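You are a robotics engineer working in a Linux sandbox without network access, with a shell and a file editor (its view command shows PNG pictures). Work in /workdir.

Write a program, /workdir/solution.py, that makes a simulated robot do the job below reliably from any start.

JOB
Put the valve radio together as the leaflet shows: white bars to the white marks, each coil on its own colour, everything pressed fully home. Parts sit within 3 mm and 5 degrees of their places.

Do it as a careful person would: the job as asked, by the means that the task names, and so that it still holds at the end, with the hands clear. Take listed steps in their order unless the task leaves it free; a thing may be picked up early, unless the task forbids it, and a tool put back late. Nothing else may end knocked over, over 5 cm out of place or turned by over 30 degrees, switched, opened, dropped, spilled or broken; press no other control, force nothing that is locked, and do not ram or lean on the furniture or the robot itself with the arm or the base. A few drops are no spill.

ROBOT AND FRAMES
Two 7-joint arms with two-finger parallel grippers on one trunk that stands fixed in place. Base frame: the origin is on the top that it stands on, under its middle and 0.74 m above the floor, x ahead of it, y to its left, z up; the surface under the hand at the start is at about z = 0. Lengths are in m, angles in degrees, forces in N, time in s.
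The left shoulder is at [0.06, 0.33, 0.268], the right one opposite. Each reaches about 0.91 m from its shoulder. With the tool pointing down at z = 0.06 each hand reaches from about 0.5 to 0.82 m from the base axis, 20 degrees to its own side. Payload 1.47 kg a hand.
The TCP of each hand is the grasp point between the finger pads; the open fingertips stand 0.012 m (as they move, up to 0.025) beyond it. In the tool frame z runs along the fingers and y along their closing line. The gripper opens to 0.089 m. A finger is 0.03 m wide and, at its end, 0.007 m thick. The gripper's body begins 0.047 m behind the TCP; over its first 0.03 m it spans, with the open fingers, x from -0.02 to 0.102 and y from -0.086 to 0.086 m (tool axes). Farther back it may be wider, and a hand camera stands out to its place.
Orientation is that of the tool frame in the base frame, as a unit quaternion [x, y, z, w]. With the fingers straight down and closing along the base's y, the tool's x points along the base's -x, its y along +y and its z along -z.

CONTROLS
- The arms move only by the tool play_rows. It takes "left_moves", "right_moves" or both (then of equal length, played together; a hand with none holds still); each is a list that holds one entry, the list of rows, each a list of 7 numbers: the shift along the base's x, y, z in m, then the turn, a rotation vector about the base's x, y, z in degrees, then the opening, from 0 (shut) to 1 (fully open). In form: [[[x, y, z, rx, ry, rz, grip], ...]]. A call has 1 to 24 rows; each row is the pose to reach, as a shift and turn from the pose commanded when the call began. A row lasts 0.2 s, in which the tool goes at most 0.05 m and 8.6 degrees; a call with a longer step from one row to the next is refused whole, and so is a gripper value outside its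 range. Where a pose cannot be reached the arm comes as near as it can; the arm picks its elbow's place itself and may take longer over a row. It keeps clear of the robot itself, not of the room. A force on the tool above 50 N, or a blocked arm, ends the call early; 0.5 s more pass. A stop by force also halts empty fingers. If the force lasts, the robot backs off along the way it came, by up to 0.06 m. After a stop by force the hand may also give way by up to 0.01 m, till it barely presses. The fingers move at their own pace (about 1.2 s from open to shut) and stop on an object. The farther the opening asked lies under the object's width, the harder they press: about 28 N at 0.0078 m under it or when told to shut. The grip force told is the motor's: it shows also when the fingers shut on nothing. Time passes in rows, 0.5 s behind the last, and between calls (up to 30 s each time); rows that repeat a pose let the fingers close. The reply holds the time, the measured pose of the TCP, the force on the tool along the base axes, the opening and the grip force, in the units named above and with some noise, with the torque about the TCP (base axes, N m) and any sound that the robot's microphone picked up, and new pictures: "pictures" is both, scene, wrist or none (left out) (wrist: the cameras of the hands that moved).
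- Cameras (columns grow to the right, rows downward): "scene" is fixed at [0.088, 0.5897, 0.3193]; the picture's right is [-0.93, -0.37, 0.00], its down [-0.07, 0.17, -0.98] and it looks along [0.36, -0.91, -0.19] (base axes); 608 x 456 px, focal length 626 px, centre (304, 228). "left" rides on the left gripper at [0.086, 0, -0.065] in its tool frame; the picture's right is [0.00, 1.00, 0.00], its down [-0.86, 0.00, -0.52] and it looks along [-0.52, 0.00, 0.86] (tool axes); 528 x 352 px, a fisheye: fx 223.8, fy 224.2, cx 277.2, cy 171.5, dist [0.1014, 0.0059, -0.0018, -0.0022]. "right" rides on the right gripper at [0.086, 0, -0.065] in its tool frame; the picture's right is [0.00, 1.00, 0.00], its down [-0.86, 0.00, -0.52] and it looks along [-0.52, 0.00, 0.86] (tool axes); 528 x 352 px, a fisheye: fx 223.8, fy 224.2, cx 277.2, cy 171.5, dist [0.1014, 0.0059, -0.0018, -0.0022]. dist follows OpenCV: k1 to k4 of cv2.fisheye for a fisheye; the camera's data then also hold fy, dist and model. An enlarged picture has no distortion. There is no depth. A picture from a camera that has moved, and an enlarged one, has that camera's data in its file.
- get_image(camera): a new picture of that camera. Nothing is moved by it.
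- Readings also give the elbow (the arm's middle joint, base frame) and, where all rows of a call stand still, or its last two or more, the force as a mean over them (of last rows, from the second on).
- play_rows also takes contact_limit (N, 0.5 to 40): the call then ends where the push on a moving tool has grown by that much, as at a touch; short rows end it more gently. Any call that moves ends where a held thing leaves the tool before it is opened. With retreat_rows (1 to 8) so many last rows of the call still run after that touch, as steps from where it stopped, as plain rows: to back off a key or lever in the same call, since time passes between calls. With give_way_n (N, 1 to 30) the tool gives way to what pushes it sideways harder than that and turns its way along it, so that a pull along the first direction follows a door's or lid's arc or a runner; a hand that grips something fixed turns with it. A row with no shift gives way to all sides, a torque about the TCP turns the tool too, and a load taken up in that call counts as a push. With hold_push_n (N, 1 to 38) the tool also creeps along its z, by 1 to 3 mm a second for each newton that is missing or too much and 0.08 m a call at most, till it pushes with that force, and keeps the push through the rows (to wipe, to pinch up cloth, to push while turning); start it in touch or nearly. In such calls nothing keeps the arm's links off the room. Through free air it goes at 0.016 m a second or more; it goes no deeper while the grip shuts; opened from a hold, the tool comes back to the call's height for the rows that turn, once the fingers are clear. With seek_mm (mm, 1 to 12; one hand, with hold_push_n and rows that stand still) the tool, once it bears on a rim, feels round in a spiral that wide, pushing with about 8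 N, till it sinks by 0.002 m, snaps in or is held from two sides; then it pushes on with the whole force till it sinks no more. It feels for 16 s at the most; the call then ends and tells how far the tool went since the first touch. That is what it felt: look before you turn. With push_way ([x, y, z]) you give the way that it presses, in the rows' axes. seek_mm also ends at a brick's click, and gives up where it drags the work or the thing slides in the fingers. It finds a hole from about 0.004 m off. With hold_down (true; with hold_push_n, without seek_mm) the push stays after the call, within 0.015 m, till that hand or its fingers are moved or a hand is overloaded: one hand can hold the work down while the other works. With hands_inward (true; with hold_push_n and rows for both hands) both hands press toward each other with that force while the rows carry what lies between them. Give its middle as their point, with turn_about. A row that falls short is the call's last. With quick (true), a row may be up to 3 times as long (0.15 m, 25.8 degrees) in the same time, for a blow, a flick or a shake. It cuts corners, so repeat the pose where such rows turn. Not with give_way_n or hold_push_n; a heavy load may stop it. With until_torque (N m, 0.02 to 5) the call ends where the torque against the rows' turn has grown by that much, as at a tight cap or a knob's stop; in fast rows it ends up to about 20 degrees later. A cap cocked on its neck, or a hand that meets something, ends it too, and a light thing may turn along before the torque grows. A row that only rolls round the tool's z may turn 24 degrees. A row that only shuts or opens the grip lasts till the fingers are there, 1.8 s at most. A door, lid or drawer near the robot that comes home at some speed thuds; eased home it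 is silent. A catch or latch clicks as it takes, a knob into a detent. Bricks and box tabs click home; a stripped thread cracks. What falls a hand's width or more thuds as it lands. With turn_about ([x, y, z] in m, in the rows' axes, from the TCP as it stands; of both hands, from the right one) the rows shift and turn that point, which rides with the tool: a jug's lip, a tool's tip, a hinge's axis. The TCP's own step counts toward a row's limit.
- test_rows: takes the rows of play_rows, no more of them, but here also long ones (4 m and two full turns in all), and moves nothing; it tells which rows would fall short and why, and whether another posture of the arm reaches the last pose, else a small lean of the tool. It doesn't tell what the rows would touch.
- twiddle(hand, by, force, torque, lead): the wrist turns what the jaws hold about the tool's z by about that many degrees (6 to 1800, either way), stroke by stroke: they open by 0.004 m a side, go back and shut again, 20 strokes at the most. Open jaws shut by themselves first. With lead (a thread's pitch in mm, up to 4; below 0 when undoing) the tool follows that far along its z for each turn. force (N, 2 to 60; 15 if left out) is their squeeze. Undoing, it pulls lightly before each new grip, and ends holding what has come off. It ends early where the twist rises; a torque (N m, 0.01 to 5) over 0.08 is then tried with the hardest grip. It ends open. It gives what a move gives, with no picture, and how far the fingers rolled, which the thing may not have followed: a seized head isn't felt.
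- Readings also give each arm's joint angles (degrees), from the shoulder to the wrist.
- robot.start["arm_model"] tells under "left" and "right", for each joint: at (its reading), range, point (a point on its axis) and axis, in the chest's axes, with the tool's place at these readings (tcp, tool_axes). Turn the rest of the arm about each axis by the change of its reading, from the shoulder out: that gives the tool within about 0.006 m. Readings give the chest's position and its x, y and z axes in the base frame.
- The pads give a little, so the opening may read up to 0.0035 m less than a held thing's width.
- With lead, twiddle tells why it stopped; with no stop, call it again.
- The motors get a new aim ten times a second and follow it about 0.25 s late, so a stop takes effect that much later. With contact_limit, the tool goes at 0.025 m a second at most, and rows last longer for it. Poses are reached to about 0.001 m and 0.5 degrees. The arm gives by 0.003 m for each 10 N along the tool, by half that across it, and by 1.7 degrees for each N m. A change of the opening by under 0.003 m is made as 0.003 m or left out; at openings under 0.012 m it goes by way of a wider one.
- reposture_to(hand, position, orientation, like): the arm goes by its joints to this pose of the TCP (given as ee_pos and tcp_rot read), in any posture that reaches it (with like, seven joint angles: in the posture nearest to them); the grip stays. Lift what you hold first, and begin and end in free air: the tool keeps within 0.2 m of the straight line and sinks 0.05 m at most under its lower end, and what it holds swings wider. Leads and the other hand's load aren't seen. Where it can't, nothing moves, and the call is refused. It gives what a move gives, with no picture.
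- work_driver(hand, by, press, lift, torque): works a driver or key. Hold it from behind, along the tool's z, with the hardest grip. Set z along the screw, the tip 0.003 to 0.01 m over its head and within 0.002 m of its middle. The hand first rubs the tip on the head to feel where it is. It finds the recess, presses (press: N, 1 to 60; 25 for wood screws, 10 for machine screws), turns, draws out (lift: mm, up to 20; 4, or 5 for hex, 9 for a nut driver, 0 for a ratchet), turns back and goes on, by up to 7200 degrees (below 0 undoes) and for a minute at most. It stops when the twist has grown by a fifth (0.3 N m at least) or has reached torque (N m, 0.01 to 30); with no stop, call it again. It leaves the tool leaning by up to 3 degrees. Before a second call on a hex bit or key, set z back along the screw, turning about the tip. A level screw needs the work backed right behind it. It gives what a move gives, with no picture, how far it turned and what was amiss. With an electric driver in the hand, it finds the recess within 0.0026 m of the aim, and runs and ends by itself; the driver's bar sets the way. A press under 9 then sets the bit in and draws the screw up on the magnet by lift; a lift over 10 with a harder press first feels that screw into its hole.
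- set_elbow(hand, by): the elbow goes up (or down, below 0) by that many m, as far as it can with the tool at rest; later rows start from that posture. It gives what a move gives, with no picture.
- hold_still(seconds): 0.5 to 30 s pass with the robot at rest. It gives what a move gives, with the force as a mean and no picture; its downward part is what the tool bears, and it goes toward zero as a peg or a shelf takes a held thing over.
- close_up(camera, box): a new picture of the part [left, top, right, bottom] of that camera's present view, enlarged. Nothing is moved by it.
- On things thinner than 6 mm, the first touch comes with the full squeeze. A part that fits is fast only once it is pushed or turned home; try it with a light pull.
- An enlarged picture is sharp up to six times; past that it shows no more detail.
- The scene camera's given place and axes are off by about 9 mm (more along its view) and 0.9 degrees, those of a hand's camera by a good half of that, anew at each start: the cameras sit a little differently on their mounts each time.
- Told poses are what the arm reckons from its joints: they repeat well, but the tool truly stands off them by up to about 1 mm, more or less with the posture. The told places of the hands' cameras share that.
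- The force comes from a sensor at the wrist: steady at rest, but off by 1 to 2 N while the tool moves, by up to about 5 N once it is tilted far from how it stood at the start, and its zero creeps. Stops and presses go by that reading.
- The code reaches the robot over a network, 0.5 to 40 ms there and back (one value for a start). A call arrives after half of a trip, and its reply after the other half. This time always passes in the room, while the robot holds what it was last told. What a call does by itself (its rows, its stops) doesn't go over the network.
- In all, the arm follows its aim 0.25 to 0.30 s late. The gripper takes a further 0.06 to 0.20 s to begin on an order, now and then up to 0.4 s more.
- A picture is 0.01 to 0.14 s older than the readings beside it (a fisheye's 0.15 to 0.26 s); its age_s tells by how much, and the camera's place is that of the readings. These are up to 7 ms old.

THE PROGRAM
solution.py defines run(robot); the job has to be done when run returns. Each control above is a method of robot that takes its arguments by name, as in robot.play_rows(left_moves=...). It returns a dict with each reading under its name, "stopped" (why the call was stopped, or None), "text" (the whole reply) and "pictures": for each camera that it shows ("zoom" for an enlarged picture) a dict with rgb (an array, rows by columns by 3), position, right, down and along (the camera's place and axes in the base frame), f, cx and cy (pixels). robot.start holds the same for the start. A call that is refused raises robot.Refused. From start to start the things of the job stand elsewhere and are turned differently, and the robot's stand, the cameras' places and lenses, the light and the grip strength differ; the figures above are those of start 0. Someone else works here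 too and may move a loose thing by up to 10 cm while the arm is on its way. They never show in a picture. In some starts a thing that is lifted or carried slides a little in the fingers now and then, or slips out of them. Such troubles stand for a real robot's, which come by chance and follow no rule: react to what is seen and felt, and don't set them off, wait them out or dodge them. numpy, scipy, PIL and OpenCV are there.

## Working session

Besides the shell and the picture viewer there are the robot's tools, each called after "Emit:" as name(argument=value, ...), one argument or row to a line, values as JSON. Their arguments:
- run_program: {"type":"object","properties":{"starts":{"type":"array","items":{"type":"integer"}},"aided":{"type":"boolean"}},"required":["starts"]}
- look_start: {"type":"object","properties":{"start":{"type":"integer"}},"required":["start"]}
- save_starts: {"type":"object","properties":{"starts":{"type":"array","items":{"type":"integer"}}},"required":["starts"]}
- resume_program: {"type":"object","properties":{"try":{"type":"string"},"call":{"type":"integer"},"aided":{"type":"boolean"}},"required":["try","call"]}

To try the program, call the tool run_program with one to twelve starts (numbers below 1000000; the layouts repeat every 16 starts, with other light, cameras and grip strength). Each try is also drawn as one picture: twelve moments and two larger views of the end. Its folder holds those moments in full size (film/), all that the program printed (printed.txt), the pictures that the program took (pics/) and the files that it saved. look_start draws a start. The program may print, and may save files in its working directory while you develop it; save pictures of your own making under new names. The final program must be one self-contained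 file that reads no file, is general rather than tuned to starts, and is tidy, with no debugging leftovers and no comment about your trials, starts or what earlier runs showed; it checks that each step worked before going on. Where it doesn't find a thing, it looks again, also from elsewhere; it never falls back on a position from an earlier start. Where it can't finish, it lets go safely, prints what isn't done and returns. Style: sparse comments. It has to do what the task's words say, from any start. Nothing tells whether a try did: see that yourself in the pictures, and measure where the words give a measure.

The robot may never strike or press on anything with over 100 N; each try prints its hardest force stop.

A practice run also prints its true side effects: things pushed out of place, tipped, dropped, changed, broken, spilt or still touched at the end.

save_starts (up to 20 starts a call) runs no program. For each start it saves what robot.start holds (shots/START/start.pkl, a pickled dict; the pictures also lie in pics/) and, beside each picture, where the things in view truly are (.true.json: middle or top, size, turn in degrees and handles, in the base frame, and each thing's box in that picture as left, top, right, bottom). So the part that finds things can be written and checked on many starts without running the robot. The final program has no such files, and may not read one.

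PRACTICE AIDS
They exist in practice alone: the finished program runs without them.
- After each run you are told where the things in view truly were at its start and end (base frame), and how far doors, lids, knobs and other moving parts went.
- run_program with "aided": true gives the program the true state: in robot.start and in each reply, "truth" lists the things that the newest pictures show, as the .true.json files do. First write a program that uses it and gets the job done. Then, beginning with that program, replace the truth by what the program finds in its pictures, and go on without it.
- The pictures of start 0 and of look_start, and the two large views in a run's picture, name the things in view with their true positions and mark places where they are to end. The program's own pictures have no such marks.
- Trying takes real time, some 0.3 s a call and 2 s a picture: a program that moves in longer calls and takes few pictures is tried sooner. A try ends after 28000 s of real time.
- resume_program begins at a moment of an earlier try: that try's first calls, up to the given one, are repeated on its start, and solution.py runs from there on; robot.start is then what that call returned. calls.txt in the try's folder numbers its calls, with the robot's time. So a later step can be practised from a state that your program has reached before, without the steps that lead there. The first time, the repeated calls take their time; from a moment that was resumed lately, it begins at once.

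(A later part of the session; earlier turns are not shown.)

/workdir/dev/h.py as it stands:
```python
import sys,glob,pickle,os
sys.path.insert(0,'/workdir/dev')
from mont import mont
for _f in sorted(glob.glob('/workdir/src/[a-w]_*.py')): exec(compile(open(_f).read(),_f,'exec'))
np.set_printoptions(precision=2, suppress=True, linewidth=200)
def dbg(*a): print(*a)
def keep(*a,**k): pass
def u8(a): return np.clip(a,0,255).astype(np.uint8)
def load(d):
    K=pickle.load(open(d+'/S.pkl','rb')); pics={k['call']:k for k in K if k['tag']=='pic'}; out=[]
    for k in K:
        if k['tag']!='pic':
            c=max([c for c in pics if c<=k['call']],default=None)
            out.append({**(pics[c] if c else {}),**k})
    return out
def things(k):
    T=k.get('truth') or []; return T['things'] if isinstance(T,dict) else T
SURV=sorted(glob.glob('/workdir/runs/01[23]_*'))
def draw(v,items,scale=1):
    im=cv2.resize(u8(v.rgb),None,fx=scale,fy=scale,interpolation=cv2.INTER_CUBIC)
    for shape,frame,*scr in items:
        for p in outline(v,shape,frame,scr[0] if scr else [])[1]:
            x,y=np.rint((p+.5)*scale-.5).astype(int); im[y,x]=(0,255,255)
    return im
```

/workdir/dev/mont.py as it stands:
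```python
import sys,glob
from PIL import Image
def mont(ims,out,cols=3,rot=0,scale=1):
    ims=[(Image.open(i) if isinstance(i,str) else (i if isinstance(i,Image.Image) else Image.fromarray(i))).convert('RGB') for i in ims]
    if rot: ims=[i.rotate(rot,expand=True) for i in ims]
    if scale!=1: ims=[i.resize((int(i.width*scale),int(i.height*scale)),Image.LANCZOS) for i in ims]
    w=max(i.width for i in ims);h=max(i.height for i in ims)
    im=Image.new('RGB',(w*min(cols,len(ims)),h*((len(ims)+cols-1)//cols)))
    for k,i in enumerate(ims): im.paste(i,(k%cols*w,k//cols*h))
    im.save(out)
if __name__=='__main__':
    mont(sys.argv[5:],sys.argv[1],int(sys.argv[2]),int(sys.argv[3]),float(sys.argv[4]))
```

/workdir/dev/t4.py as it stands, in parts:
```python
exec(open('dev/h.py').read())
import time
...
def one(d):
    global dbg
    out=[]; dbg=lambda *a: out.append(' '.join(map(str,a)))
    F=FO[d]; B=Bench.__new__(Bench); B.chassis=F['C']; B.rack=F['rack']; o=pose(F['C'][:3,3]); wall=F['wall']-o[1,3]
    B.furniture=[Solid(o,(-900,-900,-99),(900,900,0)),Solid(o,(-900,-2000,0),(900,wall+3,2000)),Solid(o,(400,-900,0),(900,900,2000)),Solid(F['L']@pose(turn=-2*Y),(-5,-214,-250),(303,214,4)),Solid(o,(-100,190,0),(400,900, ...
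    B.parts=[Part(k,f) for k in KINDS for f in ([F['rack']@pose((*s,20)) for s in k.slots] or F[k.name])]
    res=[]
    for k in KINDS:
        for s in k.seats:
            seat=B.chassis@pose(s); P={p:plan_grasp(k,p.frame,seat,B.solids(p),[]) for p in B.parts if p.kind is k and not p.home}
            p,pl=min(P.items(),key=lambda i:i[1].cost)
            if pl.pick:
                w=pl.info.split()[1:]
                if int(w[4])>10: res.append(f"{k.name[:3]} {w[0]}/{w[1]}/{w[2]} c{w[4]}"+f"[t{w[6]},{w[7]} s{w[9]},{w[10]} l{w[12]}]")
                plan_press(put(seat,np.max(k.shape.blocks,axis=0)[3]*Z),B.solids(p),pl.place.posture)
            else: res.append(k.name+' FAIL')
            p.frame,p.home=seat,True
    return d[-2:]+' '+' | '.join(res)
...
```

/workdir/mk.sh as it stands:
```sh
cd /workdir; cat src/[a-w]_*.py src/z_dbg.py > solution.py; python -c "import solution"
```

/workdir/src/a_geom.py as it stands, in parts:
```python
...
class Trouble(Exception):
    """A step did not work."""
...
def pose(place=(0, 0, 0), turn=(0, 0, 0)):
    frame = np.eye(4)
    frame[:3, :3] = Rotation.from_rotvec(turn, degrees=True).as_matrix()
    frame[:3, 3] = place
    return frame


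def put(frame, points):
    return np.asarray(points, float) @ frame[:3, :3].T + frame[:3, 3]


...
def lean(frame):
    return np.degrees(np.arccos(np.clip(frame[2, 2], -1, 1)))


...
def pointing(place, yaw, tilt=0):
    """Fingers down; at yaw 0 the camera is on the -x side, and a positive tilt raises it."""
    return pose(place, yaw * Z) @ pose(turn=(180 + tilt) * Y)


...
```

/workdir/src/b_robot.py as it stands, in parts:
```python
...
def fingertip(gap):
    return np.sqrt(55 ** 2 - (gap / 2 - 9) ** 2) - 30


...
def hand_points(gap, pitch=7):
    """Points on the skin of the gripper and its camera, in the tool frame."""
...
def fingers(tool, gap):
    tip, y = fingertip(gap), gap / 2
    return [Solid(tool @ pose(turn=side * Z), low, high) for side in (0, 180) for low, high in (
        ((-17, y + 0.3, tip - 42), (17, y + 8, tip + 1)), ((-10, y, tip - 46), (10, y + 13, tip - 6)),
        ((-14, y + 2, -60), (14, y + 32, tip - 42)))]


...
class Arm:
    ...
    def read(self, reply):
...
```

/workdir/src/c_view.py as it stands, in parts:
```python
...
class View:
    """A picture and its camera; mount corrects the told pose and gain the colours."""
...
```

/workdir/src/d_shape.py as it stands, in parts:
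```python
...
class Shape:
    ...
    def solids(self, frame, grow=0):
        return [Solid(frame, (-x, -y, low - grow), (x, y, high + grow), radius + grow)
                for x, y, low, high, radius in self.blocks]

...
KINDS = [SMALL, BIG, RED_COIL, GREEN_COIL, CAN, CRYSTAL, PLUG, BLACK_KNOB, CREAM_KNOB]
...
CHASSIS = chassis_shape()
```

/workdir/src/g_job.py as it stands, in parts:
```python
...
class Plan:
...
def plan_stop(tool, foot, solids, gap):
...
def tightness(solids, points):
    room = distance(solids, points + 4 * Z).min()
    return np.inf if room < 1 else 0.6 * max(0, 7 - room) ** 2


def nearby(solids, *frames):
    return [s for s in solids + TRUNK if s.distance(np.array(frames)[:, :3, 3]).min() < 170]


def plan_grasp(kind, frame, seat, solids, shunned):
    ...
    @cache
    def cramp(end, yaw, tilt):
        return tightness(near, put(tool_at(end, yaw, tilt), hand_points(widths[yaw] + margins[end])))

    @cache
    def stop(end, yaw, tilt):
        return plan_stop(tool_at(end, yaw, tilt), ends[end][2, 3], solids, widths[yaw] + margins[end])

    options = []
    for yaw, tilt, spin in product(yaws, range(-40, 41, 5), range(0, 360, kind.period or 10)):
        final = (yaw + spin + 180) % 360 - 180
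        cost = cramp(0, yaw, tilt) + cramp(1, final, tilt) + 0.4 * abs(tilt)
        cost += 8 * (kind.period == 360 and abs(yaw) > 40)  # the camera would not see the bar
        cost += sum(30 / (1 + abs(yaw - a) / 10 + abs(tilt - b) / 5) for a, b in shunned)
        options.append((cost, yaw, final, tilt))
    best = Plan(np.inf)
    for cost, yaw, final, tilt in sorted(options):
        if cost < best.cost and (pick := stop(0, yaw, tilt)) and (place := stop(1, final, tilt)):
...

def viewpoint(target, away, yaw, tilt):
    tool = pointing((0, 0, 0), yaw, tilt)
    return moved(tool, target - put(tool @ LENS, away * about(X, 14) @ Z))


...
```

```bash
cd /workdir && cat > dev/ed.py <<'E'
def sub(f,a,b,n=1):
    f='/workdir/src/'+[x for x in __import__('os').listdir('/workdir/src') if x.startswith(f+'_')][0] if len(f)==1 else f
    s=open(f).read(); assert s.count(a)>=1,(f,a); open(f,'w').write(s.replace(a,b) if n==0 else s.replace(a,b,n))
def span(f,a,b,new):
    f='/workdir/src/'+[x for x in __import__('os').listdir('/workdir/src') if x.startswith(f+'_')][0] if len(f)==1 else f
    s=open(f).read(); i=s.index(a); j=s.index(b,i) if b else len(s); open(f,'w').write(s[:i]+new+s[j:])
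E
python - <<'E'
exec(open('dev/ed.py').read())
span('g',"    options = []\n    for yaw, tilt, spin","def viewpoint",'''    def effort(yaw, tilt):
        blind = kind.period == 360 and abs(yaw) > 40  # the camera would not see the bar
        return (0.4 * abs(tilt) + 8 * blind
                + sum(30 / (1 + abs(yaw - a) / 10 + abs(tilt - b) / 5) for a, b in shunned))

    best = Plan(np.inf)
    for yaw, tilt in sorted(product(yaws, range(-40, 41, 5)), key=lambda angles: effort(*angles)):
        for spin in range(0, 360, kind.period or 10):
            final, cost = (yaw + spin + 180) % 360 - 180, effort(yaw, tilt)
            if cost >= best.cost:
                return best
            cost += cramp(0, yaw, tilt) + cramp(1, final, tilt)
            if cost < best.cost and (pick := stop(0, yaw, tilt)) and (place := stop(1, final, tilt)):
                cost += pick.cost + place.cost + abs(pick.posture[6] - place.posture[6]) / 100
                if cost < best.cost:
                    best = Plan(cost, (yaw, tilt), widths[yaw], pick, place)
                    best.info = f'plan {yaw} {final} {tilt} cost {best.cost:.0f} tight {cramp(0, yaw, tilt):.0f} {cramp(1, final, tilt):.0f} stops {pick.cost:.0f} {place.cost:.0f} lift {(pick.above - pick.tool)[2, 3]:.0f} {pick.posture.round()}'  # dbg
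    return best


def plan_press(top, solids, joints):
    """The best stop for pressing on a point with the shut fingertips."""
    for slant in 0, 5, 10, 15:
        options = []
        for yaw, tilt in product(range(-180, 180, 15), {-slant, slant}):
            tool = pointing(top, yaw, tilt) @ pose(-fingertip(0) * Z)
            cost = tightness(nearby(solids, tool), put(tool, hand_points(0)))
            if cost < np.inf and (stop := plan_stop(tool, top[2], solids, 0)):
                options.append((cost + stop.cost + abs(stop.posture - joints).max() / 20, stop))
        if options:
            return min(options, key=lambda option: option[0])[1]
    raise Trouble('there is no room to press it')


''')
sub('dev/t4.py',"                plan_press(put(seat,np.max(k.shape.blocks,axis=0)[3]*Z),B.solids(p),pl.place.posture)","                st=plan_press(put(seat,np.max(k.shape.blocks,axis=0)[3]*Z),B.solids(p),pl.place.posture)\n                if st.cost>8 or lean(st.tool)<178: res.append(f'press {k.name} {st.cost:.0f} {180-lean(st.tool):.0f}')")
E
sh mk.sh; (time python dev/t4.py) > /tmp/t4.txt 2>&1; cat /tmp/t4.txt
```

```text
Still running in the background as job /tmp/bash_jobs.1000/947ff82aa729 (pid 2950).
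```

Emit:
run_program(
  starts=[3,4,5,6,7,8],
  aided=true,
)

```text
start 3: the program ran to its end; ended at 354 s after 215 calls; force stops 0; side effects: radio valve0 is still touched; picture: runs/015_start3/film.png
truly, at the start (base frame, m): radio chassis middle [0.273, -0.215, 0.028], turned -90.0 degrees; small valve middle [0.145, -0.429, 0.055], turned 118.0 degrees; small valve middle [0.203, -0.54, 0.055], turned 118.0 degrees; small valve middle [0.23, -0.594, 0.055], turned 118.0 degrees; big valve middle [0.173, -0.484, 0.068], turned 118.0 degrees; red coil middle [0.118, -0.512, 0.042], turned 118.0 degrees; green coil middle [0.175, -0.622, 0.042], turned 118.0 degrees; screening can middle [0.313, -0.461, 0.037], turned 88.0 degrees; screening can middle [0.411, -0.577, 0.037], turned 79.0 degrees; brown crystal middle [0.148, -0.569, 0.03], turned 118.0 degrees; yellow voltage plug middle [0.09, -0.457, 0.025], turned 118.0 degrees; small cream knob middle [0.409, -0.276, 0.01], turned 105.0 degrees; big black knob middle [0.387, -0.449, 0.01], turned 60.0 degrees; small cream knob middle [0.408, -0.374, 0.01], turned 66.0 degrees; valve block middle [0.16, -0.525, 0.01], turned -62.0 degrees; green contact board middle [0.36, 0.05, 0.021], turned -90.0 degrees
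truly, at the end (base frame, m): radio chassis middle [0.273, -0.215, 0.028], turned -90.0 degrees; small valve middle [0.328, -0.244, 0.112], turned 91.0 degrees; small valve middle [0.328, -0.178, 0.08], turned 90.0 degrees; small valve middle [0.328, -0.112, 0.08], turned 90.0 degrees; big valve middle [0.173, -0.484, 0.068], turned 118.0 degrees; red coil middle [0.118, -0.512, 0.042], turned 118.0 degrees; green coil middle [0.175, -0.622, 0.042], turned 118.0 degrees; screening can middle [0.313, -0.461, 0.037], turned 88.0 degrees; screening can middle [0.411, -0.577, 0.037], turned 79.0 degrees; brown crystal middle [0.148, -0.569, 0.03], turned 118.0 degrees; yellow voltage plug middle [0.09, -0.457, 0.025], turned 118.0 degrees; small cream knob middle [0.409, -0.276, 0.01], turned 105.0 degrees; big black knob middle [0.387, -0.449, 0.01], turned 60.0 degrees; small cream knob middle [0.408, -0.374, 0.01], turned 66.0 degrees; leaflet middle [0.572, -0.35, 0.133], turned -92.0 degrees; teal cell middle [0.266, 0.008, 0.038], turned 10.0 degrees

start 4: the program ran to its end; ended at 975 s after 703 calls; force stops 2, the hardest at 50 N; side effects: none; picture: runs/015_start4/film.png
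truly, at the start (base frame, m): radio chassis middle [0.323, -0.165, 0.028], turned -90.0 degrees; small valve middle [0.29, -0.417, 0.055], turned 65.0 degrees; small valve middle [0.236, -0.531, 0.055], turned 65.0 degrees; small valve middle [0.211, -0.585, 0.055], turned 65.0 degrees; big valve middle [0.264, -0.473, 0.068], turned 65.0 degrees; red coil middle [0.207, -0.447, 0.042], turned 65.0 degrees; green coil middle [0.155, -0.559, 0.042], turned 65.0 degrees; screening can middle [0.453, -0.473, 0.037], turned 91.0 degrees; screening can middle [0.445, -0.584, 0.037], turned 121.0 degrees; brown crystal middle [0.18, -0.505, 0.03], turned 65.0 degrees; yellow voltage plug middle [0.234, -0.391, 0.025], turned 65.0 degrees; small cream knob middle [0.457, -0.268, 0.01], turned 78.0 degrees; big black knob middle [0.384, -0.45, 0.01], turned 66.0 degrees; small cream knob middle [0.44, -0.344, 0.01], turned 121.0 degrees; green contact board middle [0.41, 0.1, 0.021], turned -90.0 degrees; teal cell middle [0.316, 0.058, 0.038], turned 10.0 degrees
truly, at the end (base frame, m): radio chassis middle [0.322, -0.165, 0.028], turned -90.0 degrees; small valve middle [0.377, -0.062, 0.08], turned 90.0 degrees; small valve middle [0.377, -0.128, 0.08], turned 90.0 degrees; small valve middle [0.377, -0.194, 0.08], turned 90.0 degrees; big valve middle [0.378, -0.264, 0.093], turned 90.0 degrees; screening can middle [0.322, -0.071, 0.08], turned 151.0 degrees; screening can middle [0.322, -0.147, 0.08], turned -168.0 degrees; brown crystal middle [0.323, -0.215, 0.055], turned -90.0 degrees; yellow voltage plug middle [0.323, -0.27, 0.05], turned -90.0 degrees; small cream knob middle [0.266, -0.264, 0.055], turned 87.0 degrees; big black knob middle [0.265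, -0.178, 0.056], turned 127.0 degrees; small cream knob middle [0.265, -0.074, 0.056], turned 173.0 degrees; valve block middle [0.222, -0.488, 0.01], turned -115.0 degrees; blue spacer middle [0.373, 0.325, 0.015], turned 90.0 degrees; blue spacer middle [0.373, 0.275, 0.015], turned 90.0 degrees; leaflet middle [0.601, -0.332, 0.133], turned -93.0 degrees

start 5: the program ran to its end; ended at 162 s after 103 calls; force stops 0; side effects: radio valve2 is still touched; picture: runs/015_start5/film.png
truly, at the start (base frame, m): radio chassis middle [0.323, -0.065, 0.028], turned -90.0 degrees; small valve middle [0.219, -0.294, 0.055], turned 103.0 degrees; small valve middle [0.248, -0.417, 0.055], turned 103.0 degrees; small valve middle [0.262, -0.475, 0.055], turned 103.0 degrees; big valve middle [0.233, -0.355, 0.068], turned 103.0 degrees; red coil middle [0.173, -0.369, 0.042], turned 103.0 degrees; green coil middle [0.202, -0.49, 0.042], turned 103.0 degrees; screening can middle [0.356, -0.341, 0.037], turned 122.0 degrees; screening can middle [0.389, -0.467, 0.037], turned 75.0 degrees; brown crystal middle [0.188, -0.431, 0.03], turned 103.0 degrees; yellow voltage plug middle [0.159, -0.309, 0.025], turned 103.0 degrees; small cream knob middle [0.332, -0.275, 0.01], turned 118.0 degrees; big black knob middle [0.454, -0.317, 0.01], turned 86.0 degrees; small cream knob middle [0.439, -0.169, 0.01], turned 83.0 degrees; leaflet middle [0.602, -0.125, 0.133], turned -88.0 degrees; teal cell middle [0.316, 0.158, 0.038], turned 10.0 degrees
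truly, at the end (base frame, m): radio chassis middle [0.323, -0.065, 0.028], turned -90.0 degrees; small valve middle [0.219, -0.294, 0.055], turned 103.0 degrees; small valve middle [0.248, -0.417, 0.055], turned 103.0 degrees; small valve middle [0.377, 0.034, 0.113], turned 90.0 degrees; big valve middle [0.233, -0.355, 0.068], turned 103.0 degrees; red coil middle [0.173, -0.369, 0.042], turned 103.0 degrees; green coil middle [0.202, -0.49, 0.042], turned 103.0 degrees; screening can middle [0.356, -0.341, 0.037], turned 122.0 degrees; screening can middle [0.389, -0.467, 0.037], turned 75.0 degrees; brown crystal middle [0.188, -0.431, 0.03], turned 103.0 degrees; yellow voltage plug middle [0.159, -0.309, 0.025], turned 103.0 degrees; small cream knob middle [0.332, -0.275, 0.01], turned 118.0 degrees; big black knob middle [0.454, -0.317, 0.01], turned 86.0 degrees; small cream knob middle [0.439, -0.169, 0.01], turned 83.0 degrees; teal cell middle [0.316, 0.158, 0.038], turned 10.0 degrees; teal cell middle [0.27, 0.158, 0.038], turned -130.0 degrees

start 6: the program ran to its end; ended at 373 s after 266 calls; force stops 0; side effects: radio big valve is still touched; picture: runs/015_start6/film.png
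truly, at the start (base frame, m): radio chassis middle [0.323, -0.065, 0.028], turned -90.0 degrees; small valve middle [0.287, -0.308, 0.055], turned 82.0 degrees; small valve middle [0.269, -0.433, 0.055], turned 82.0 degrees; small valve middle [0.261, -0.492, 0.055], turned 82.0 degrees; big valve middle [0.278, -0.369, 0.068], turned 82.0 degrees; red coil middle [0.217, -0.36, 0.042], turned 82.0 degrees; green coil middle [0.199, -0.483, 0.042], turned 82.0 degrees; screening can middle [0.464, -0.359, 0.037], turned 86.0 degrees; screening can middle [0.368, -0.362, 0.037], turned 99.0 degrees; brown crystal middle [0.208, -0.424, 0.03], turned 82.0 degrees; yellow voltage plug middle [0.226, -0.299, 0.025], turned 82.0 degrees; small cream knob middle [0.368, -0.3, 0.01], turned 84.0 degrees; big black knob middle [0.455, -0.182, 0.01], turned 100.0 degrees; small cream knob middle [0.438, -0.24, 0.01], turned 81.0 degrees; leaflet middle [0.617, -0.197, 0.133], turned -93.0 degrees; teal cell middle [0.316, 0.158, 0.038], turned 10.0 degrees
truly, at the end (base frame, m): radio chassis middle [0.323, -0.065, 0.028], turned -90.0 degrees; small valve middle [0.378, 0.038, 0.08], turned 90.0 degrees; small valve middle [0.378, -0.028, 0.08], turned 90.0 degrees; small valve middle [0.378, -0.094, 0.08], turned 90.0 degrees; big valve middle [0.375, -0.163, 0.126], turned 92.0 degrees; red coil middle [0.217, -0.36, 0.042], turned 82.0 degrees; green coil middle [0.199, -0.483, 0.042], turned 82.0 degrees; screening can middle [0.464, -0.359, 0.037], turned 86.0 degrees; screening can middle [0.368, -0.362, 0.037], turned 99.0 degrees; brown crystal middle [0.208, -0.424, 0.03], turned 82.0 degrees; yellow voltage plug middle [0.226, -0.299, 0.025], turned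 82.0 degrees; small cream knob middle [0.368, -0.3, 0.01], turned 84.0 degrees; big black knob middle [0.455, -0.182, 0.01], turned 100.0 degrees; small cream knob middle [0.438, -0.24, 0.01], turned 81.0 degrees; leaflet middle [0.617, -0.197, 0.133], turned -93.0 degrees; valve block middle [0.243, -0.395, 0.01], turned -98.0 degrees

start 7: the program ran to its end; ended at 954 s after 682 calls; force stops 0; side effects: none; picture: runs/015_start7/film.png
truly, at the start (base frame, m): radio chassis middle [0.323, -0.065, 0.028], turned -90.0 degrees; small valve middle [0.305, -0.294, 0.055], turned 71.0 degrees; small valve middle [0.264, -0.413, 0.055], turned 71.0 degrees; small valve middle [0.245, -0.47, 0.055], turned 71.0 degrees; big valve middle [0.285, -0.352, 0.068], turned 71.0 degrees; red coil middle [0.226, -0.332, 0.042], turned 71.0 degrees; green coil middle [0.186, -0.45, 0.042], turned 71.0 degrees; screening can middle [0.441, -0.384, 0.037], turned 69.0 degrees; screening can middle [0.425, -0.483, 0.037], turned 81.0 degrees; brown crystal middle [0.205, -0.393, 0.03], turned 71.0 degrees; yellow voltage plug middle [0.246, -0.274, 0.025], turned 71.0 degrees; small cream knob middle [0.451, -0.11, 0.01], turned 110.0 degrees; big black knob middle [0.407, -0.309, 0.01], turned 121.0 degrees; small cream knob middle [0.464, -0.294, 0.01], turned 85.0 degrees; valve block middle [0.245, -0.372, 0.01], turned -109.0 degrees; teal cell middle [0.316, 0.158, 0.038], turned 10.0 degrees
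truly, at the end (base frame, m): radio chassis middle [0.323, -0.065, 0.028], turned -90.0 degrees; small valve middle [0.378, 0.038, 0.08], turned 90.0 degrees; small valve middle [0.378, -0.028, 0.08], turned 90.0 degrees; small valve middle [0.378, -0.094, 0.08], turned 90.0 degrees; big valve middle [0.378, -0.164, 0.093], turned 90.0 degrees; red coil middle [0.323, 0.03, 0.072], turned 90.0 degrees; green coil middle [0.323, -0.047, 0.072], turned 90.0 degrees; screening can middle [0.323, 0.03, 0.079], turned 133.0 degrees; screening can middle [0.323, -0.047, 0.08], turned 160.0 degrees; brown crystal middle [0.323, -0.115, 0.055], turned -90.0 degrees; yellow voltage plug middle [0.323, -0.17, 0.05], turned -90.0 degrees; small cream knob middle [0.266, -0.163, 0.055], turned 110.0 degrees; big black knob middle [0.266, -0.077, 0.056], turned 171.0 degrees; small cream knob middle [0.266, 0.027, 0.055], turned 135.0 degrees; valve block middle [0.245, -0.372, 0.01], turned -109.0 degrees; purple balance module middle [0.376, 0.313, 0.018], turned 90.0 degrees

start 8: the program ran to its end; ended at 976 s after 709 calls; force stops 1, the hardest at 50 N; side effects: none; picture: runs/015_start8/film.png
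truly, at the start (base frame, m): radio chassis middle [0.323, -0.065, 0.028], turned -90.0 degrees; small valve middle [0.343, -0.285, 0.055], turned 91.0 degrees; small valve middle [0.345, -0.411, 0.055], turned 91.0 degrees; small valve middle [0.347, -0.471, 0.055], turned 91.0 degrees; big valve middle [0.344, -0.347, 0.068], turned 91.0 degrees; red coil middle [0.282, -0.348, 0.042], turned 91.0 degrees; green coil middle [0.285, -0.472, 0.042], turned 91.0 degrees; screening can middle [0.434, -0.363, 0.037], turned 80.0 degrees; screening can middle [0.481, -0.445, 0.037], turned 114.0 degrees; brown crystal middle [0.283, -0.412, 0.03], turned 91.0 degrees; yellow voltage plug middle [0.281, -0.286, 0.025], turned 91.0 degrees; small cream knob middle [0.457, -0.133, 0.01], turned 61.0 degrees; big black knob middle [0.43, -0.288, 0.01], turned 90.0 degrees; small cream knob middle [0.408, -0.233, 0.01], turned 75.0 degrees; leaflet middle [0.609, -0.141, 0.133], turned -94.0 degrees; valve block middle [0.314, -0.378, 0.01], turned -89.0 degrees
truly, at the end (base frame, m): radio chassis middle [0.323, -0.065, 0.028], turned -90.0 degrees; small valve middle [0.378, 0.038, 0.08], turned 90.0 degrees; small valve middle [0.378, -0.028, 0.08], turned 90.0 degrees; small valve middle [0.378, -0.094, 0.08], turned 90.0 degrees; big valve middle [0.378, -0.164, 0.093], turned 90.0 degrees; red coil middle [0.323, 0.03, 0.072], turned 90.0 degrees; green coil middle [0.323, -0.047, 0.072], turned 90.0 degrees; screening can middle [0.323, 0.03, 0.079], turned 140.0 degrees; screening can middle [0.323, -0.047, 0.079], turned 175.0 degrees; brown crystal middle [0.323, -0.115, 0.055], turned 90.0 degrees; yellow voltage plug middle [0.323, -0.17, 0.05], turned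 -90.0 degrees; small cream knob middle [0.266, 0.027, 0.056], turned 91.0 degrees; big black knob middle [0.266, -0.077, 0.056], turned 132.0 degrees; small cream knob middle [0.266, -0.163, 0.055], turned -164.0 degrees; valve block middle [0.314, -0.378, 0.01], turned -89.0 degrees; purple balance module middle [0.376, 0.313, 0.018], turned 90.0 degrees
```

```bash
cat /tmp/t4.txt
```

```text
17 
19 sma -170/-170/-40 c32[t1,0 s6,0 l140] | plu 90/90/-35 c16[t0,1 s0,1 l170] | press black knob 17 0 | press cream knob 19 5
16 
20 sma -70/-70/-5 c12[t0,0 s1,0 l170] | plu -180/0/-10 c15[t0,0 s1,8 l170]
21 sma 130/130/0 c11[t0,0 s2,1 l169] | sma 20/20/15 c11[t0,0 s0,2 l169] | sma -150/-150/-10 c15[t0,0 s2,0 l169] | red 10/10/25 c14[t0,0 s1,0 l169] | gre -140/-140/-10 c16[t0,0 s2,0 l169] | plu -180/0/-25 c15[t0,0 s2,2 l169] | cre -140/-130/-10 c13[t8,0 s1,0 l189]
22 sma -110/-110/-10 c14[t0,0 s1,0 l170] | gre -130/-130/-10 c15[t0,0 s2,0 l170]
23 
24 sma -100/-100/-5 c11[t0,0 s0,0 l170]
25 sma -120/-120/-10 c15[t1,0 s1,0 l170] | gre -80/-80/-10 c14[t0,0 s1,0 l170]
26 
27 sma 90/90/-15 c48[t16,0 s16,0 l170] | gre -150/-150/-5 c11[t0,0 s0,0 l170] | plu 90/90/-35 c17[t0,1 s0,1 l170] | press black knob 17 0 | press cream knob 19 5
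29 
30 sma 90/90/-10 c39[t0,0 s26,0 l170] | plu 90/90/-35 c17[t0,1 s0,1 l170] | press black knob 17 0 | press cream knob 20 5
31 

real	11m35.298s
user	17m52.944s
sys	0m0.498s
```

```bash
cd /workdir && for s in 3 5 6; do echo == $s; grep -v '  jump' runs/015_start$s/log.txt | cut -c1-160 | awk '/plan/{buf=""} {buf=buf"\n"$0} END{print buf}' | awk '!/push/ || (c++<7)'; done; tail -qn1 runs/015_start[478]/log.txt
```

```text
== 3

small valve plan 0 0 40 cost 30 tight 2 0 stops 5 4 lift 140 [-52. -62.  41. 160.  -0.  95. 116.]
 locate [2.76 0.61 0.  ] [ 147.29 -427.45   20.01] 27.5 q0.44 p0.08 bar None TRUTH small valve [ 145. -429.   55.] yaw 118.0 tilt 0
 locate [-2.92 -0.63  0.  ] [ 144.37 -428.08   20.01] 27.5 q0.36 p0.00 bar None TRUTH small valve [ 145. -429.   55.] yaw 118.0 tilt 0
 gripped 32.9 (array([ 0.26, -0.09, -0.14]), array([-0.14,  0.04, -0.16]))
 in hand [-0.51 -0.31  0.43] [-0. -0. -0.] q0.44 bar None at [ 144.06 -428.59   20.44] 27.5 TRUTH small valve [ 145. -429.   55.] yaw 118.0 tilt 0
 in hand [1.24 0.21 1.2 ] [-0.   -1.45  0.  ] q0.59 bar None at [ 145.06 -427.83   21.64] 27.5 TRUTH small valve [ 145. -429.   55.] yaw 118.0 tilt 0
  refused it found no way there; nothing moved
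 in hand [-2.51  0.09  0.6 ] [ 0.01  3.62 -0.01] q0.54 bar None at [ 325.21 -244.18  192.4 ] -0.0 TRUTH small valve [ 327. -244.  225.] yaw 91.0 tilt 2
 in hand [-3.74 -0.03 -0.15] [ 0.01  4.48 -0.01] q0.51 bar None at [ 324.29 -243.9    80.92] -0.0 TRUTH small valve [ 327. -243.  114.] yaw 91.0 tilt 2
 SLID [ 2.7  -0.04  2.59] [0.   4.48 0.  ]
 chassis [ 0.15 -0.1  -0.  ] q0.70 2 [ 0.01 -0.06 -0.  ]
   push [ 0.65  0.69 13.4 ] [ 0.4 -0.1  0.5] -21
   push [ 0.35  0.09 13.3 ] [-0.3  0.7  6.5] -5
   push [ 0.95  0.19 13.1 ] [-0.1  0.5 12.9] 14
   push [ 1.15  0.19 13.1 ] [-0.1  0.5 12.5] 14
   push [ 1.25  0.09 13.1 ] [ 0.1  1.4 15.6] 12
 MISSED 13.101399336698577
 in hand [-0.5   0.07  0.23] [ 0.   0.9 -0. ] q0.48 bar None at [ 326.81 -244.51   59.39] 0.1 TRUTH small valve [ 327. -244.   93.] yaw 91.0 tilt 1
 in hand [-0.71  0.09  0.22] [ 0.    0.87 -0.  ] q0.47 bar None at [ 326.75 -244.26   79.4 ] -0.0 TRUTH small valve [ 327. -244.  112.] yaw 91.0 tilt 1
 chassis [ 0.35 -0.16 -0.  ] q0.73 1 [ 0.24 -0.12 -0.  ]
   push [ 0.05  0.66 13.3 ] [0.  0.2 1.1] 21
   push [ 0.15  0.46 13.3 ] [-0.4  1.1  6.9] 8
 MISSED 13.00185766743067
 in hand [-0.9  -0.21  0.33] [ 0.    1.43 -0.  ] q0.50 bar None at [ 328.2  -244.3    59.27] 0.1 TRUTH small valve [ 329. -244.   92.] yaw 91.0 tilt 0
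 in hand [-0.88 -0.13 -0.09] [ 0.    1.58 -0.  ] q0.50 bar None at [ 327.84 -244.32   78.65] 0.1 TRUTH small valve [ 328. -244.  112.] yaw 91.0 tilt 0
 SLID [ 0.64 -0.13  0.6 ] [0.   1.58 0.  ]
 chassis [ 0.34 -0.35 -0.  ] q0.69 1 [ 0.29 -0.37 -0.  ]
 MISSED 12.820099038121967
 in hand [-0.48 -0.1   0.34] [ 0.    0.57 -0.  ] q0.46 bar None at [ 326.88 -245.01   59.23] 0.0 TRUTH small valve [ 327. -244.   92.] yaw 91.0 tilt 1
TROUBLE small valve it does not go in
calls 215 real 551 cpu 113
== 5

small valve plan -100 -100 -5 cost 11 tight 0 0 stops 0 0 lift 170 [ -38.  -50.    4.  154.   -1.   74. -128.]
 locate [-0.27  1.42  0.  ] [ 261.88 -474.91   20.18] 13.4 q0.45 p0.08 bar None TRUTH small valve [ 262. -475.   55.] yaw 103.0 tilt 0
 locate [0.1  0.08 0.  ] [ 261.98 -474.83   20.18] 13.4 q0.43 p0.15 bar None TRUTH small valve [ 262. -475.   55.] yaw 103.0 tilt 0
 gripped 32.0 (array([-0.33,  0.28, -0.24]), array([ 0.14, -0.18, -0.15]))
 in hand [-0.22  1.12 -0.09] [-0.  0. -0.] q0.48 bar None at [ 261.51 -473.8    20.09] 13.4 TRUTH small valve [ 262. -475.   55.] yaw 103.0 tilt 0
 in hand [-0.22 -1.23  0.99] [-1.88  0.34 -0.01] q0.56 bar None at [ 261.58 -475.04   21.08] 13.4 TRUTH small valve [ 262. -475.   55.] yaw 103.0 tilt 0
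 in hand [ 0.1  -0.66  2.05] [-1.01  0.18 -0.  ] q0.32 bar -138.0 at [377.84  37.16 193.15] 0.1 TRUTH small valve [377.  37. 226.] yaw 91.0 tilt 3
 in hand [-0.52  0.64  2.87] [ 0.69 -0.12  0.  ] q0.31 bar None at [376.52  38.09  83.94] 0.1 TRUTH small valve [377.  37. 116.] yaw 91.0 tilt 3
 SLID [ 0.39 -0.61 -2.9 ] [ 0.   0.7 -0. ]
 chassis [0.26 0.31 0.  ] q0.55 8 [0.04 0.29 0.  ]
   push [-0.18  0.61 14.01] [-0.2  0.   0.5] 10
   push [ 0.02  0.81 14.01] [-0.8 -0.7  4.1] 10
   push [-0.08  0.61 13.91] [-1.1 -0.6  6.9] 0
   push [ 0.02  0.71 13.91] [-2.2 -1.8 10.8] 0
   push [-0.18  0.71 13.91] [-1.4 -1.7 12. ] 0
   push [-0.08  0.51 13.91] [-1.5 -0.6 11.6] 0
   push [-0.08  0.61 13.91] [-2.1 -1.1 13.5] 1
 MISSED 13.907870020558164
 in hand [-0.13  0.06  2.26] [-0.37  0.07 -0.  ] q0.31 bar None at [376.22  34.83  62.51] -0.0 TRUTH small valve [376.  34.  93.] yaw 91.0 tilt 3
 in hand [-0.15 -0.28  0.22] [-0.15  0.03 -0.  ] q0.35 bar None at [376.3   34.41  80.28] -0.0 TRUTH small valve [376.  34. 113.] yaw 91.0 tilt 3
 chassis [0.16 0.1  0.  ] q0.59 8 [0.   0.05 0.  ]
 MISSED 14.00800897577352
 in hand [-0.54 -1.59  0.91] [-2.6   0.47 -0.01] q0.37 bar None at [376.46  33.63  61.1 ] 0.1 TRUTH small valve [377.  34.  93.] yaw 91.0 tilt 3
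 in hand [-0.44 -1.31  0.49] [-2.38  0.43 -0.01] q0.38 bar None at [376.47  33.49  80.37] 0.1 TRUTH small valve [377.  34. 112.] yaw 91.0 tilt 3
 SLID [-1.4 -0.2 -0.4] [ 0.   -2.41  0.  ]
 chassis [0.12 0.17 0.  ] q0.55 8 [-0.1   0.23  0.  ]
 MISSED 14.673638184265982
 in hand [ 0.   -0.15  0.16] [-0.35  0.06 -0.  ] q0.35 bar None at [376.05  35.54  60.98] -0.5 TRUTH small valve [377.  34.  93.] yaw 90.0 tilt 3
TROUBLE small valve it does not go in
calls 103 real 351 cpu 82
== 6

big valve plan -40 -40 0 cost 1 tight 0 0 stops 0 0 lift 169 [ -10.  -53.    0.  152.    0.   81. -142.]
 locate [-0.3   0.29  0.  ] [ 278.46 -369.32   21.35] -8.3 q0.56 p0.48 bar 0.5 TRUTH valve block [ 243. -395.   10.] yaw -98.0 tilt 0
 locate [-0.19  0.2   0.  ] [ 278.28 -369.12   21.35] -8.3 q0.48 p0.62 bar 1.5 TRUTH valve block [ 243. -395.   10.] yaw -98.0 tilt 0
 gripped 41.6 (array([-0.28, -0.08, -0.05]), array([-0.06,  0.15, -0.08]))
 in hand [ 0.07 -0.45  0.  ] [ 0. -0.  0.] q0.53 bar -2.5 at [ 278.28 -369.58   21.35] -8.3 TRUTH big valve [ 278. -369.   68.] yaw 82.0 tilt 0
 in hand [ 0.38 -0.43 -0.14] [-0.71 -0.85  0.  ] q0.66 bar -2.0 at [ 278.6  -370.06   21.22] -8.3 TRUTH big valve [ 278. -369.   68.] yaw 82.0 tilt 0
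 in hand [ 0.75 -0.77 -0.14] [-0.36 -0.42  0.  ] q0.63 bar -4.5 at [ 379.36 -167.02  189.69] -0.1 TRUTH big valve [ 378. -165.  236.] yaw 90.0 tilt 1
 in hand [ 2.52 -2.54  0.98] [-1.68 -1.99  0.01] q0.65 bar -1.5 at [ 382.   -167.18   81.97] -0.1 TRUTH big valve [ 379. -164.  127.] yaw 90.0 tilt 1
 SLID [-3.54 -0.32 -1.06] [-0.  -2.6  0. ]
 chassis [-0.09 -0.07 -0.  ] q0.79 7 [-0.06 -0.16 -0.  ]
   push [ 0.27 -0.18 15.23] [-0.9 -0.5  1.4] -10
   push [ 0.67  0.02 15.23] [-1.7 -0.7  5.2] -9
   push [ 0.67  0.12 15.13] [-2.5 -1.3  8.9] -18
   push [ 0.37  0.12 15.13] [-2.  -1.3 10.7] -18
   push [ 0.27  0.12 15.13] [-2.4 -1.4 12.7] -18
   push [ 0.17 -0.28 15.13] [-2.2 -0.3 13.4] -9
 MISSED 15.128594114695758
 in hand [ 0.3   0.19 -0.12] [-0.02 -0.02  0.  ] q0.65 bar -2.0 at [ 376.93 -166.1    60.83] -0.2 TRUTH big valve [ 375. -164.  106.] yaw 90.0 tilt 2
 in hand [ 0.34 -0.11 -0.14] [-0.02 -0.02  0.  ] q0.63 bar -2.0 at [ 377.37 -166.2    80.71] -0.2 TRUTH big valve [ 375. -164.  126.] yaw 90.0 tilt 2
 chassis [-0.05 -0.17 -0.  ] q0.78 5 [-0.03 -0.26 -0.  ]
   push [ 0.56  0.23 14.93] [-0.5  0.   1.5] 0
 MISSED 14.928739726598366
 in hand [ 0.29 -0.28  0.04] [-0.14 -0.17  0.  ] q0.69 bar 1.0 at [ 377.12 -166.49   60.98] -0.3 TRUTH big valve [ 375. -164.  106.] yaw 91.0 tilt 3
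 in hand [ 0.51 -0.28  0.24] [-0.19 -0.24  0.  ] q0.67 bar 0.5 at [ 377.2  -166.54   81.28] -0.3 TRUTH big valve [ 375. -164.  126.] yaw 91.0 tilt 3
 chassis [-0.05 -0.02 -0.  ] q0.77 5 [ 0.   -0.13 -0.  ]
 MISSED 15.02852771001406
 in hand [ 0.49 -0.28 -0.09] [-0.3  -0.38  0.  ] q0.70 bar 1.5 at [ 377.28 -165.31   61.05] 0.1 TRUTH big valve [ 375. -163.  106.] yaw 92.0 tilt 2
TROUBLE big valve it does not go in
calls 266 real 571 cpu 89
calls 703 real 1216 cpu 158
calls 682 real 1177 cpu 160
calls 709 real 1216 cpu 157
```

```bash
cd /workdir && grep -n close_up runs/015_start5/detail.txt | cut -c1-100 | tail -14; cat > dev/show.py <<'E'
exec(open('dev/h.py').read())
d,tag=sys.argv[1],sys.argv[2]; idx=eval(sys.argv[3])
K=load('runs/'+d); V={k['call']:k for k in K if k['tag']=='view'}; KD={k.name:k for k in KINDS}
R=[k for k in K if k['tag']==tag]; ims=[]
for i in idx:
    k=R[i]; v=V[k['call']]; view=View(k['pic'],v['mount'],v['gain'],fingers(v['tool'],v['width']))
    items=[(KD[k['kind']].shape if 'kind' in k else CHASSIS,k['frame'])] if 'frame' in k else []
    im=draw(view,items); cv2.putText(im,str(k['call']),(5,20),0,.6,(255,255,0),2); ims.append(im)
h=max(i.shape[0] for i in ims); w=max(i.shape[1] for i in ims); n=min(3,len(ims))
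out=np.zeros((h*-(-len(ims)//n),w*n,3),np.uint8)
for j,im in enumerate(ims): out[j//n*h:j//n*h+im.shape[0],j%n*w:j%n*w+im.shape[1]]=im
s=min(1,1500/out.shape[1]); cv2.imwrite('v/show.png',cv2.resize(out,None,fx=s,fy=s,interpolation=cv2.INTER_AREA)[...,::-1])
E
python dev/show.py 015_start5 hand "[1,2,3]"
```

```text
32:32 close_up {'camera': 'right', 'box': [133, 0, 423, 290]} -> None ['1.39 times; it has an f, cx 
37:37 close_up {'camera': 'right', 'box': [219, 65, 328, 174]} -> None ['4.52 times; it has an f, cx
40:40 close_up {'camera': 'right', 'box': [190, 97, 349, 255]} -> None ['3.11 times; it has an f, cx
44:44 close_up {'camera': 'right', 'box': [163, 141, 372, 349]} -> None ['2.02 times; it has an f, c
49:49 close_up {'camera': 'right', 'box': [161, 138, 371, 347]} -> None ['2.01 times; it has an f, c
52:52 close_up {'camera': 'right', 'box': [161, 139, 370, 348]} -> None ['2.02 times; it has an f, c
53:53 close_up {'camera': 'right', 'box': [191, 68, 345, 221]} -> None ['3.16 times; it has an f, cx
67:67 close_up {'camera': 'right', 'box': [157, 138, 370, 352]} -> None ['1.96 times; it has an f, c
70:70 close_up {'camera': 'right', 'box': [158, 138, 371, 352]} -> None ['1.96 times; it has an f, c
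71:71 close_up {'camera': 'right', 'box': [187, 63, 346, 222]} -> None ['3.04 times; it has an f, cx
83:83 close_up {'camera': 'right', 'box': [158, 138, 371, 352]} -> None ['1.96 times; it has an f, c
86:86 close_up {'camera': 'right', 'box': [158, 138, 371, 352]} -> None ['1.96 times; it has an f, c
87:87 close_up {'camera': 'right', 'box': [186, 63, 345, 222]} -> None ['3.03 times; it has an f, cx
100:100 close_up {'camera': 'right', 'box': [157, 138, 370, 352]} -> None ['1.96 times; it has an f,
```

View /workdir/v/show.png

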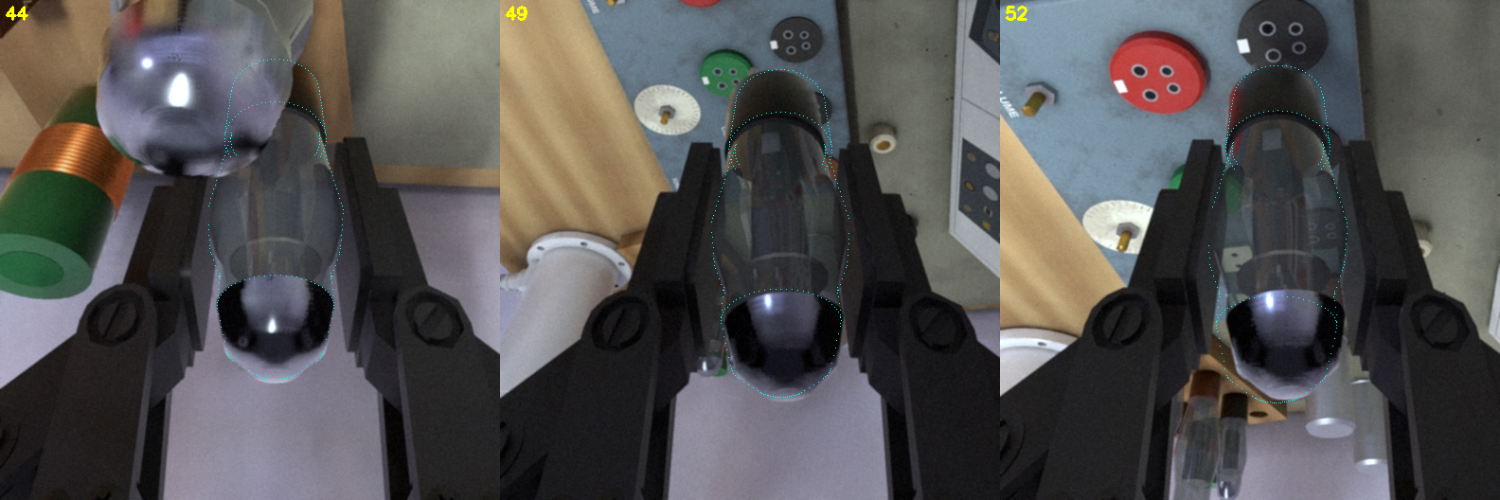

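```bash
cd /workdir && sed -n '42,52p' runs/015_start5/detail.txt | cut -c1-330; cat > solution.py <<'E'
import numpy as np, pickle
def run(robot):
    out=[]
    def snap():
        p=robot.get_image(camera='scene'); s=p['pictures']['scene']; out.append((s,p.get('truth')))
        d=np.array(robot.hold_still(seconds=.5)['right_ee_pos'])-[0,0,.03]-s['position']; z=d@s['along']
        u,v=s['cx']+s['f']*(d@s['right'])/z,s['cy']+s['f']*(d@s['down'])/z
        p=robot.close_up(camera='scene',box=[int(u-55),int(v-55),int(u+55),int(v+55)]); out.append((p['pictures']['zoom'],p.get('truth'))); print(p['text'][:300])
    snap()
    robot.play_rows(right_moves=[[[0,0,.02*i,0,0,0,0] for i in (1,2,3,3)]])
    snap()
    pickle.dump(out,open('P.pkl','wb'))
E
```

```text
42 play_rows {'right_moves': ([0.0, 0.0, 0.0, 0.0, 0.0, 0.0, 0.0], 2)} -> ee_pos=[0.2616, -0.4736, 0.0799] tcp_rot=[0.686, 0.726, -0.028, 0.032] contact_force=[-0.1, 0.1, 0.5] ft_torque=[-0.03, 0.01, 0.0] width=0.032 joint angles=[-35.8, -32.9, 3.4, 174.5, -3.4, 35.5, -123.4] 100.3 []
43 hold_still {'seconds': 0.5} -> ee_pos=[0.2616, -0.4736, 0.0799] tcp_rot=[0.686, 0.726, -0.028, 0.032] contact_force=[-0.1, 0.1, 0.7] ft_torque=[-0.02, 0.01, 0.0] width=0.032 joint angles=[-35.8, -32.9, 3.4, 174.5, -3.4, 35.5, -123.4] 101.4 []
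44 close_up {'camera': 'right', 'box': [163, 141, 372, 349]} -> None ['2.02 times; it has an f, cx and cy of its own']
45 play_rows {'right_moves': ([0.0, 0.0, 0.018, 0.0, 0.0, 0.0, 0.0], 5)} -> ee_pos=[0.2618, -0.474, 0.0983] tcp_rot=[0.686, 0.726, -0.028, 0.032] contact_force=[-0.1, -0.2, -0.5] ft_torque=[0.02, -0.02, 0.0] width=0.032 joint angles=[-35.2, -37.0, 2.8, 173.1, -3.2, 40.8, -123.8] 103.5 []
46 play_rows {'right_moves': ([0.0, 0.0, 0.1518, 0.0, 0.0, 0.0, 0.0], 8)} -> ee_pos=[0.2619, -0.4735, 0.2502] tcp_rot=[0.686, 0.726, -0.032, 0.031] contact_force=[-0.1, 0.0, -0.4] ft_torque=[0.0, -0.02, 0.0] width=0.032 joint angles=[-35.0, -50.3, 2.6, 153.6, -2.2, 73.8, -126.0] 105.7 []
47 reposture_to {'hand': 'right', 'position': [0.378, 0.039, 0.25], 'like': [64.072, 6.166, -14.409, 105.347, -1.014, 72.97, -30.0], 'orientation': [0.765, 0.642, -0.033, 0.028]} -> ee_pos=[0.3784, 0.0399, 0.2496] tcp_rot=[0.766, 0.642, -0.034, 0.027] contact_force=[-0.1, 0.0, -0.3] ft_torque=[0.0, -0.03, 0.0] width=0.032 joint 
48 hold_still {'seconds': 0.5} -> ee_pos=[0.3784, 0.0392, 0.2499] tcp_rot=[0.765, 0.642, -0.034, 0.027] contact_force=[0.1, -0.2, -0.4] ft_torque=[0.02, 0.01, 0.0] width=0.032 joint angles=[61.5, 6.2, -11.8, 105.2, -1.2, 73.1, -29.8] 109.4 []
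49 close_up {'camera': 'right', 'box': [161, 138, 371, 347]} -> None ['2.01 times; it has an f, cx and cy of its own']
50 play_rows {'right_moves': ([0.0, 0.0, -0.1098, 0.0, 0.0, 0.0, 0.0], 7)} -> ee_pos=[0.3775, 0.0387, 0.1395] tcp_rot=[0.765, 0.642, -0.034, 0.027] contact_force=[-0.2, -0.1, -0.2] ft_torque=[0.0, -0.04, 0.01] width=0.032 joint angles=[60.0, 12.4, -10.4, 116.2, -0.2, 56.0, -30.0] 111.8 []
51 hold_still {'seconds': 0.5} -> ee_pos=[0.3777, 0.0388, 0.1399] tcp_rot=[0.766, 0.642, -0.034, 0.027] contact_force=[-0.2, -0.1, -0.2] ft_torque=[0.01, -0.04, 0.01] width=0.032 joint angles=[60.0, 12.4, -10.4, 116.2, -0.2, 56.0, -30.0] 112.8 []
52 close_up {'camera': 'right', 'box': [161, 139, 370, 348]} -> None ['2.02 times; it has an f, cx and cy of its own']
```

Emit:
resume_program(
  try="015_start5",
  call=52,
  aided=true,
)

```text
start 5: the program ran to its end; ended at 116 s after 7 calls; force stops 0; side effects: radio valve2 is still touched; picture: runs/016_start5/film.png
truly, at the start (base frame, m): radio chassis middle [0.323, -0.065, 0.028], turned -90.0 degrees; small valve middle [0.219, -0.294, 0.055], turned 103.0 degrees; small valve middle [0.248, -0.417, 0.055], turned 103.0 degrees; small valve middle [0.262, -0.475, 0.055], turned 103.0 degrees; big valve middle [0.233, -0.355, 0.068], turned 103.0 degrees; red coil middle [0.173, -0.369, 0.042], turned 103.0 degrees; green coil middle [0.202, -0.49, 0.042], turned 103.0 degrees; screening can middle [0.356, -0.341, 0.037], turned 122.0 degrees; screening can middle [0.389, -0.467, 0.037], turned 75.0 degrees; brown crystal middle [0.188, -0.431, 0.03], turned 103.0 degrees; yellow voltage plug middle [0.159, -0.309, 0.025], turned 103.0 degrees; small cream knob middle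 [0.332, -0.275, 0.01], turned 118.0 degrees; big black knob middle [0.454, -0.317, 0.01], turned 86.0 degrees; small cream knob middle [0.439, -0.169, 0.01], turned 83.0 degrees; leaflet middle [0.602, -0.125, 0.133], turned -88.0 degrees; teal cell middle [0.316, 0.158, 0.038], turned 10.0 degrees
truly, at the end (base frame, m): radio chassis middle [0.323, -0.065, 0.028], turned -90.0 degrees; small valve middle [0.219, -0.294, 0.055], turned 103.0 degrees; small valve middle [0.248, -0.417, 0.055], turned 103.0 degrees; small valve middle [0.377, 0.037, 0.177], turned 91.0 degrees; big valve middle [0.233, -0.355, 0.068], turned 103.0 degrees; red coil middle [0.173, -0.369, 0.042], turned 103.0 degrees; green coil middle [0.202, -0.49, 0.042], turned 103.0 degrees; screening can middle [0.356, -0.341, 0.037], turned 122.0 degrees; screening can middle [0.389, -0.467, 0.037], turned 75.0 degrees; brown crystal middle [0.188, -0.431, 0.03], turned 103.0 degrees; yellow voltage plug middle [0.159, -0.309, 0.025], turned 103.0 degrees; small cream knob middle [0.332, -0.275, 0.01], turned 118.0 degrees; big black knob middle [0.454, -0.317, 0.01], turned 86.0 degrees; small cream knob middle [0.439, -0.169, 0.01], turned 83.0 degrees; teal cell middle [0.316, 0.158, 0.038], turned 10.0 degrees; teal cell middle [0.27, 0.158, 0.038], turned -130.0 degrees
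4.15 times; it has an f, cx and cy of its own
4.15 times; it has an f, cx and cy of its own
```

```bash
cd /workdir && d=$(ls -d runs/016*); cat $d/printed.txt; python - <<E
import pickle,cv2,numpy as np
P=pickle.load(open('$d/P.pkl','rb'))
ims=[p['rgb'] for p,t in P]; print([i.shape for i in ims])
ims=[ims[0],ims[1],ims[3]]
cv2.imwrite('v/show.png',np.hstack([cv2.resize(i,None,fx=500/i.shape[0],fy=500/i.shape[0]) for i in ims])[...,::-1])
E
```

```text
4.15 times; it has an f, cx and cy of its own
4.15 times; it has an f, cx and cy of its own
[(456, 608, 3), (456, 608, 3), (456, 608, 3), (456, 608, 3)]
```

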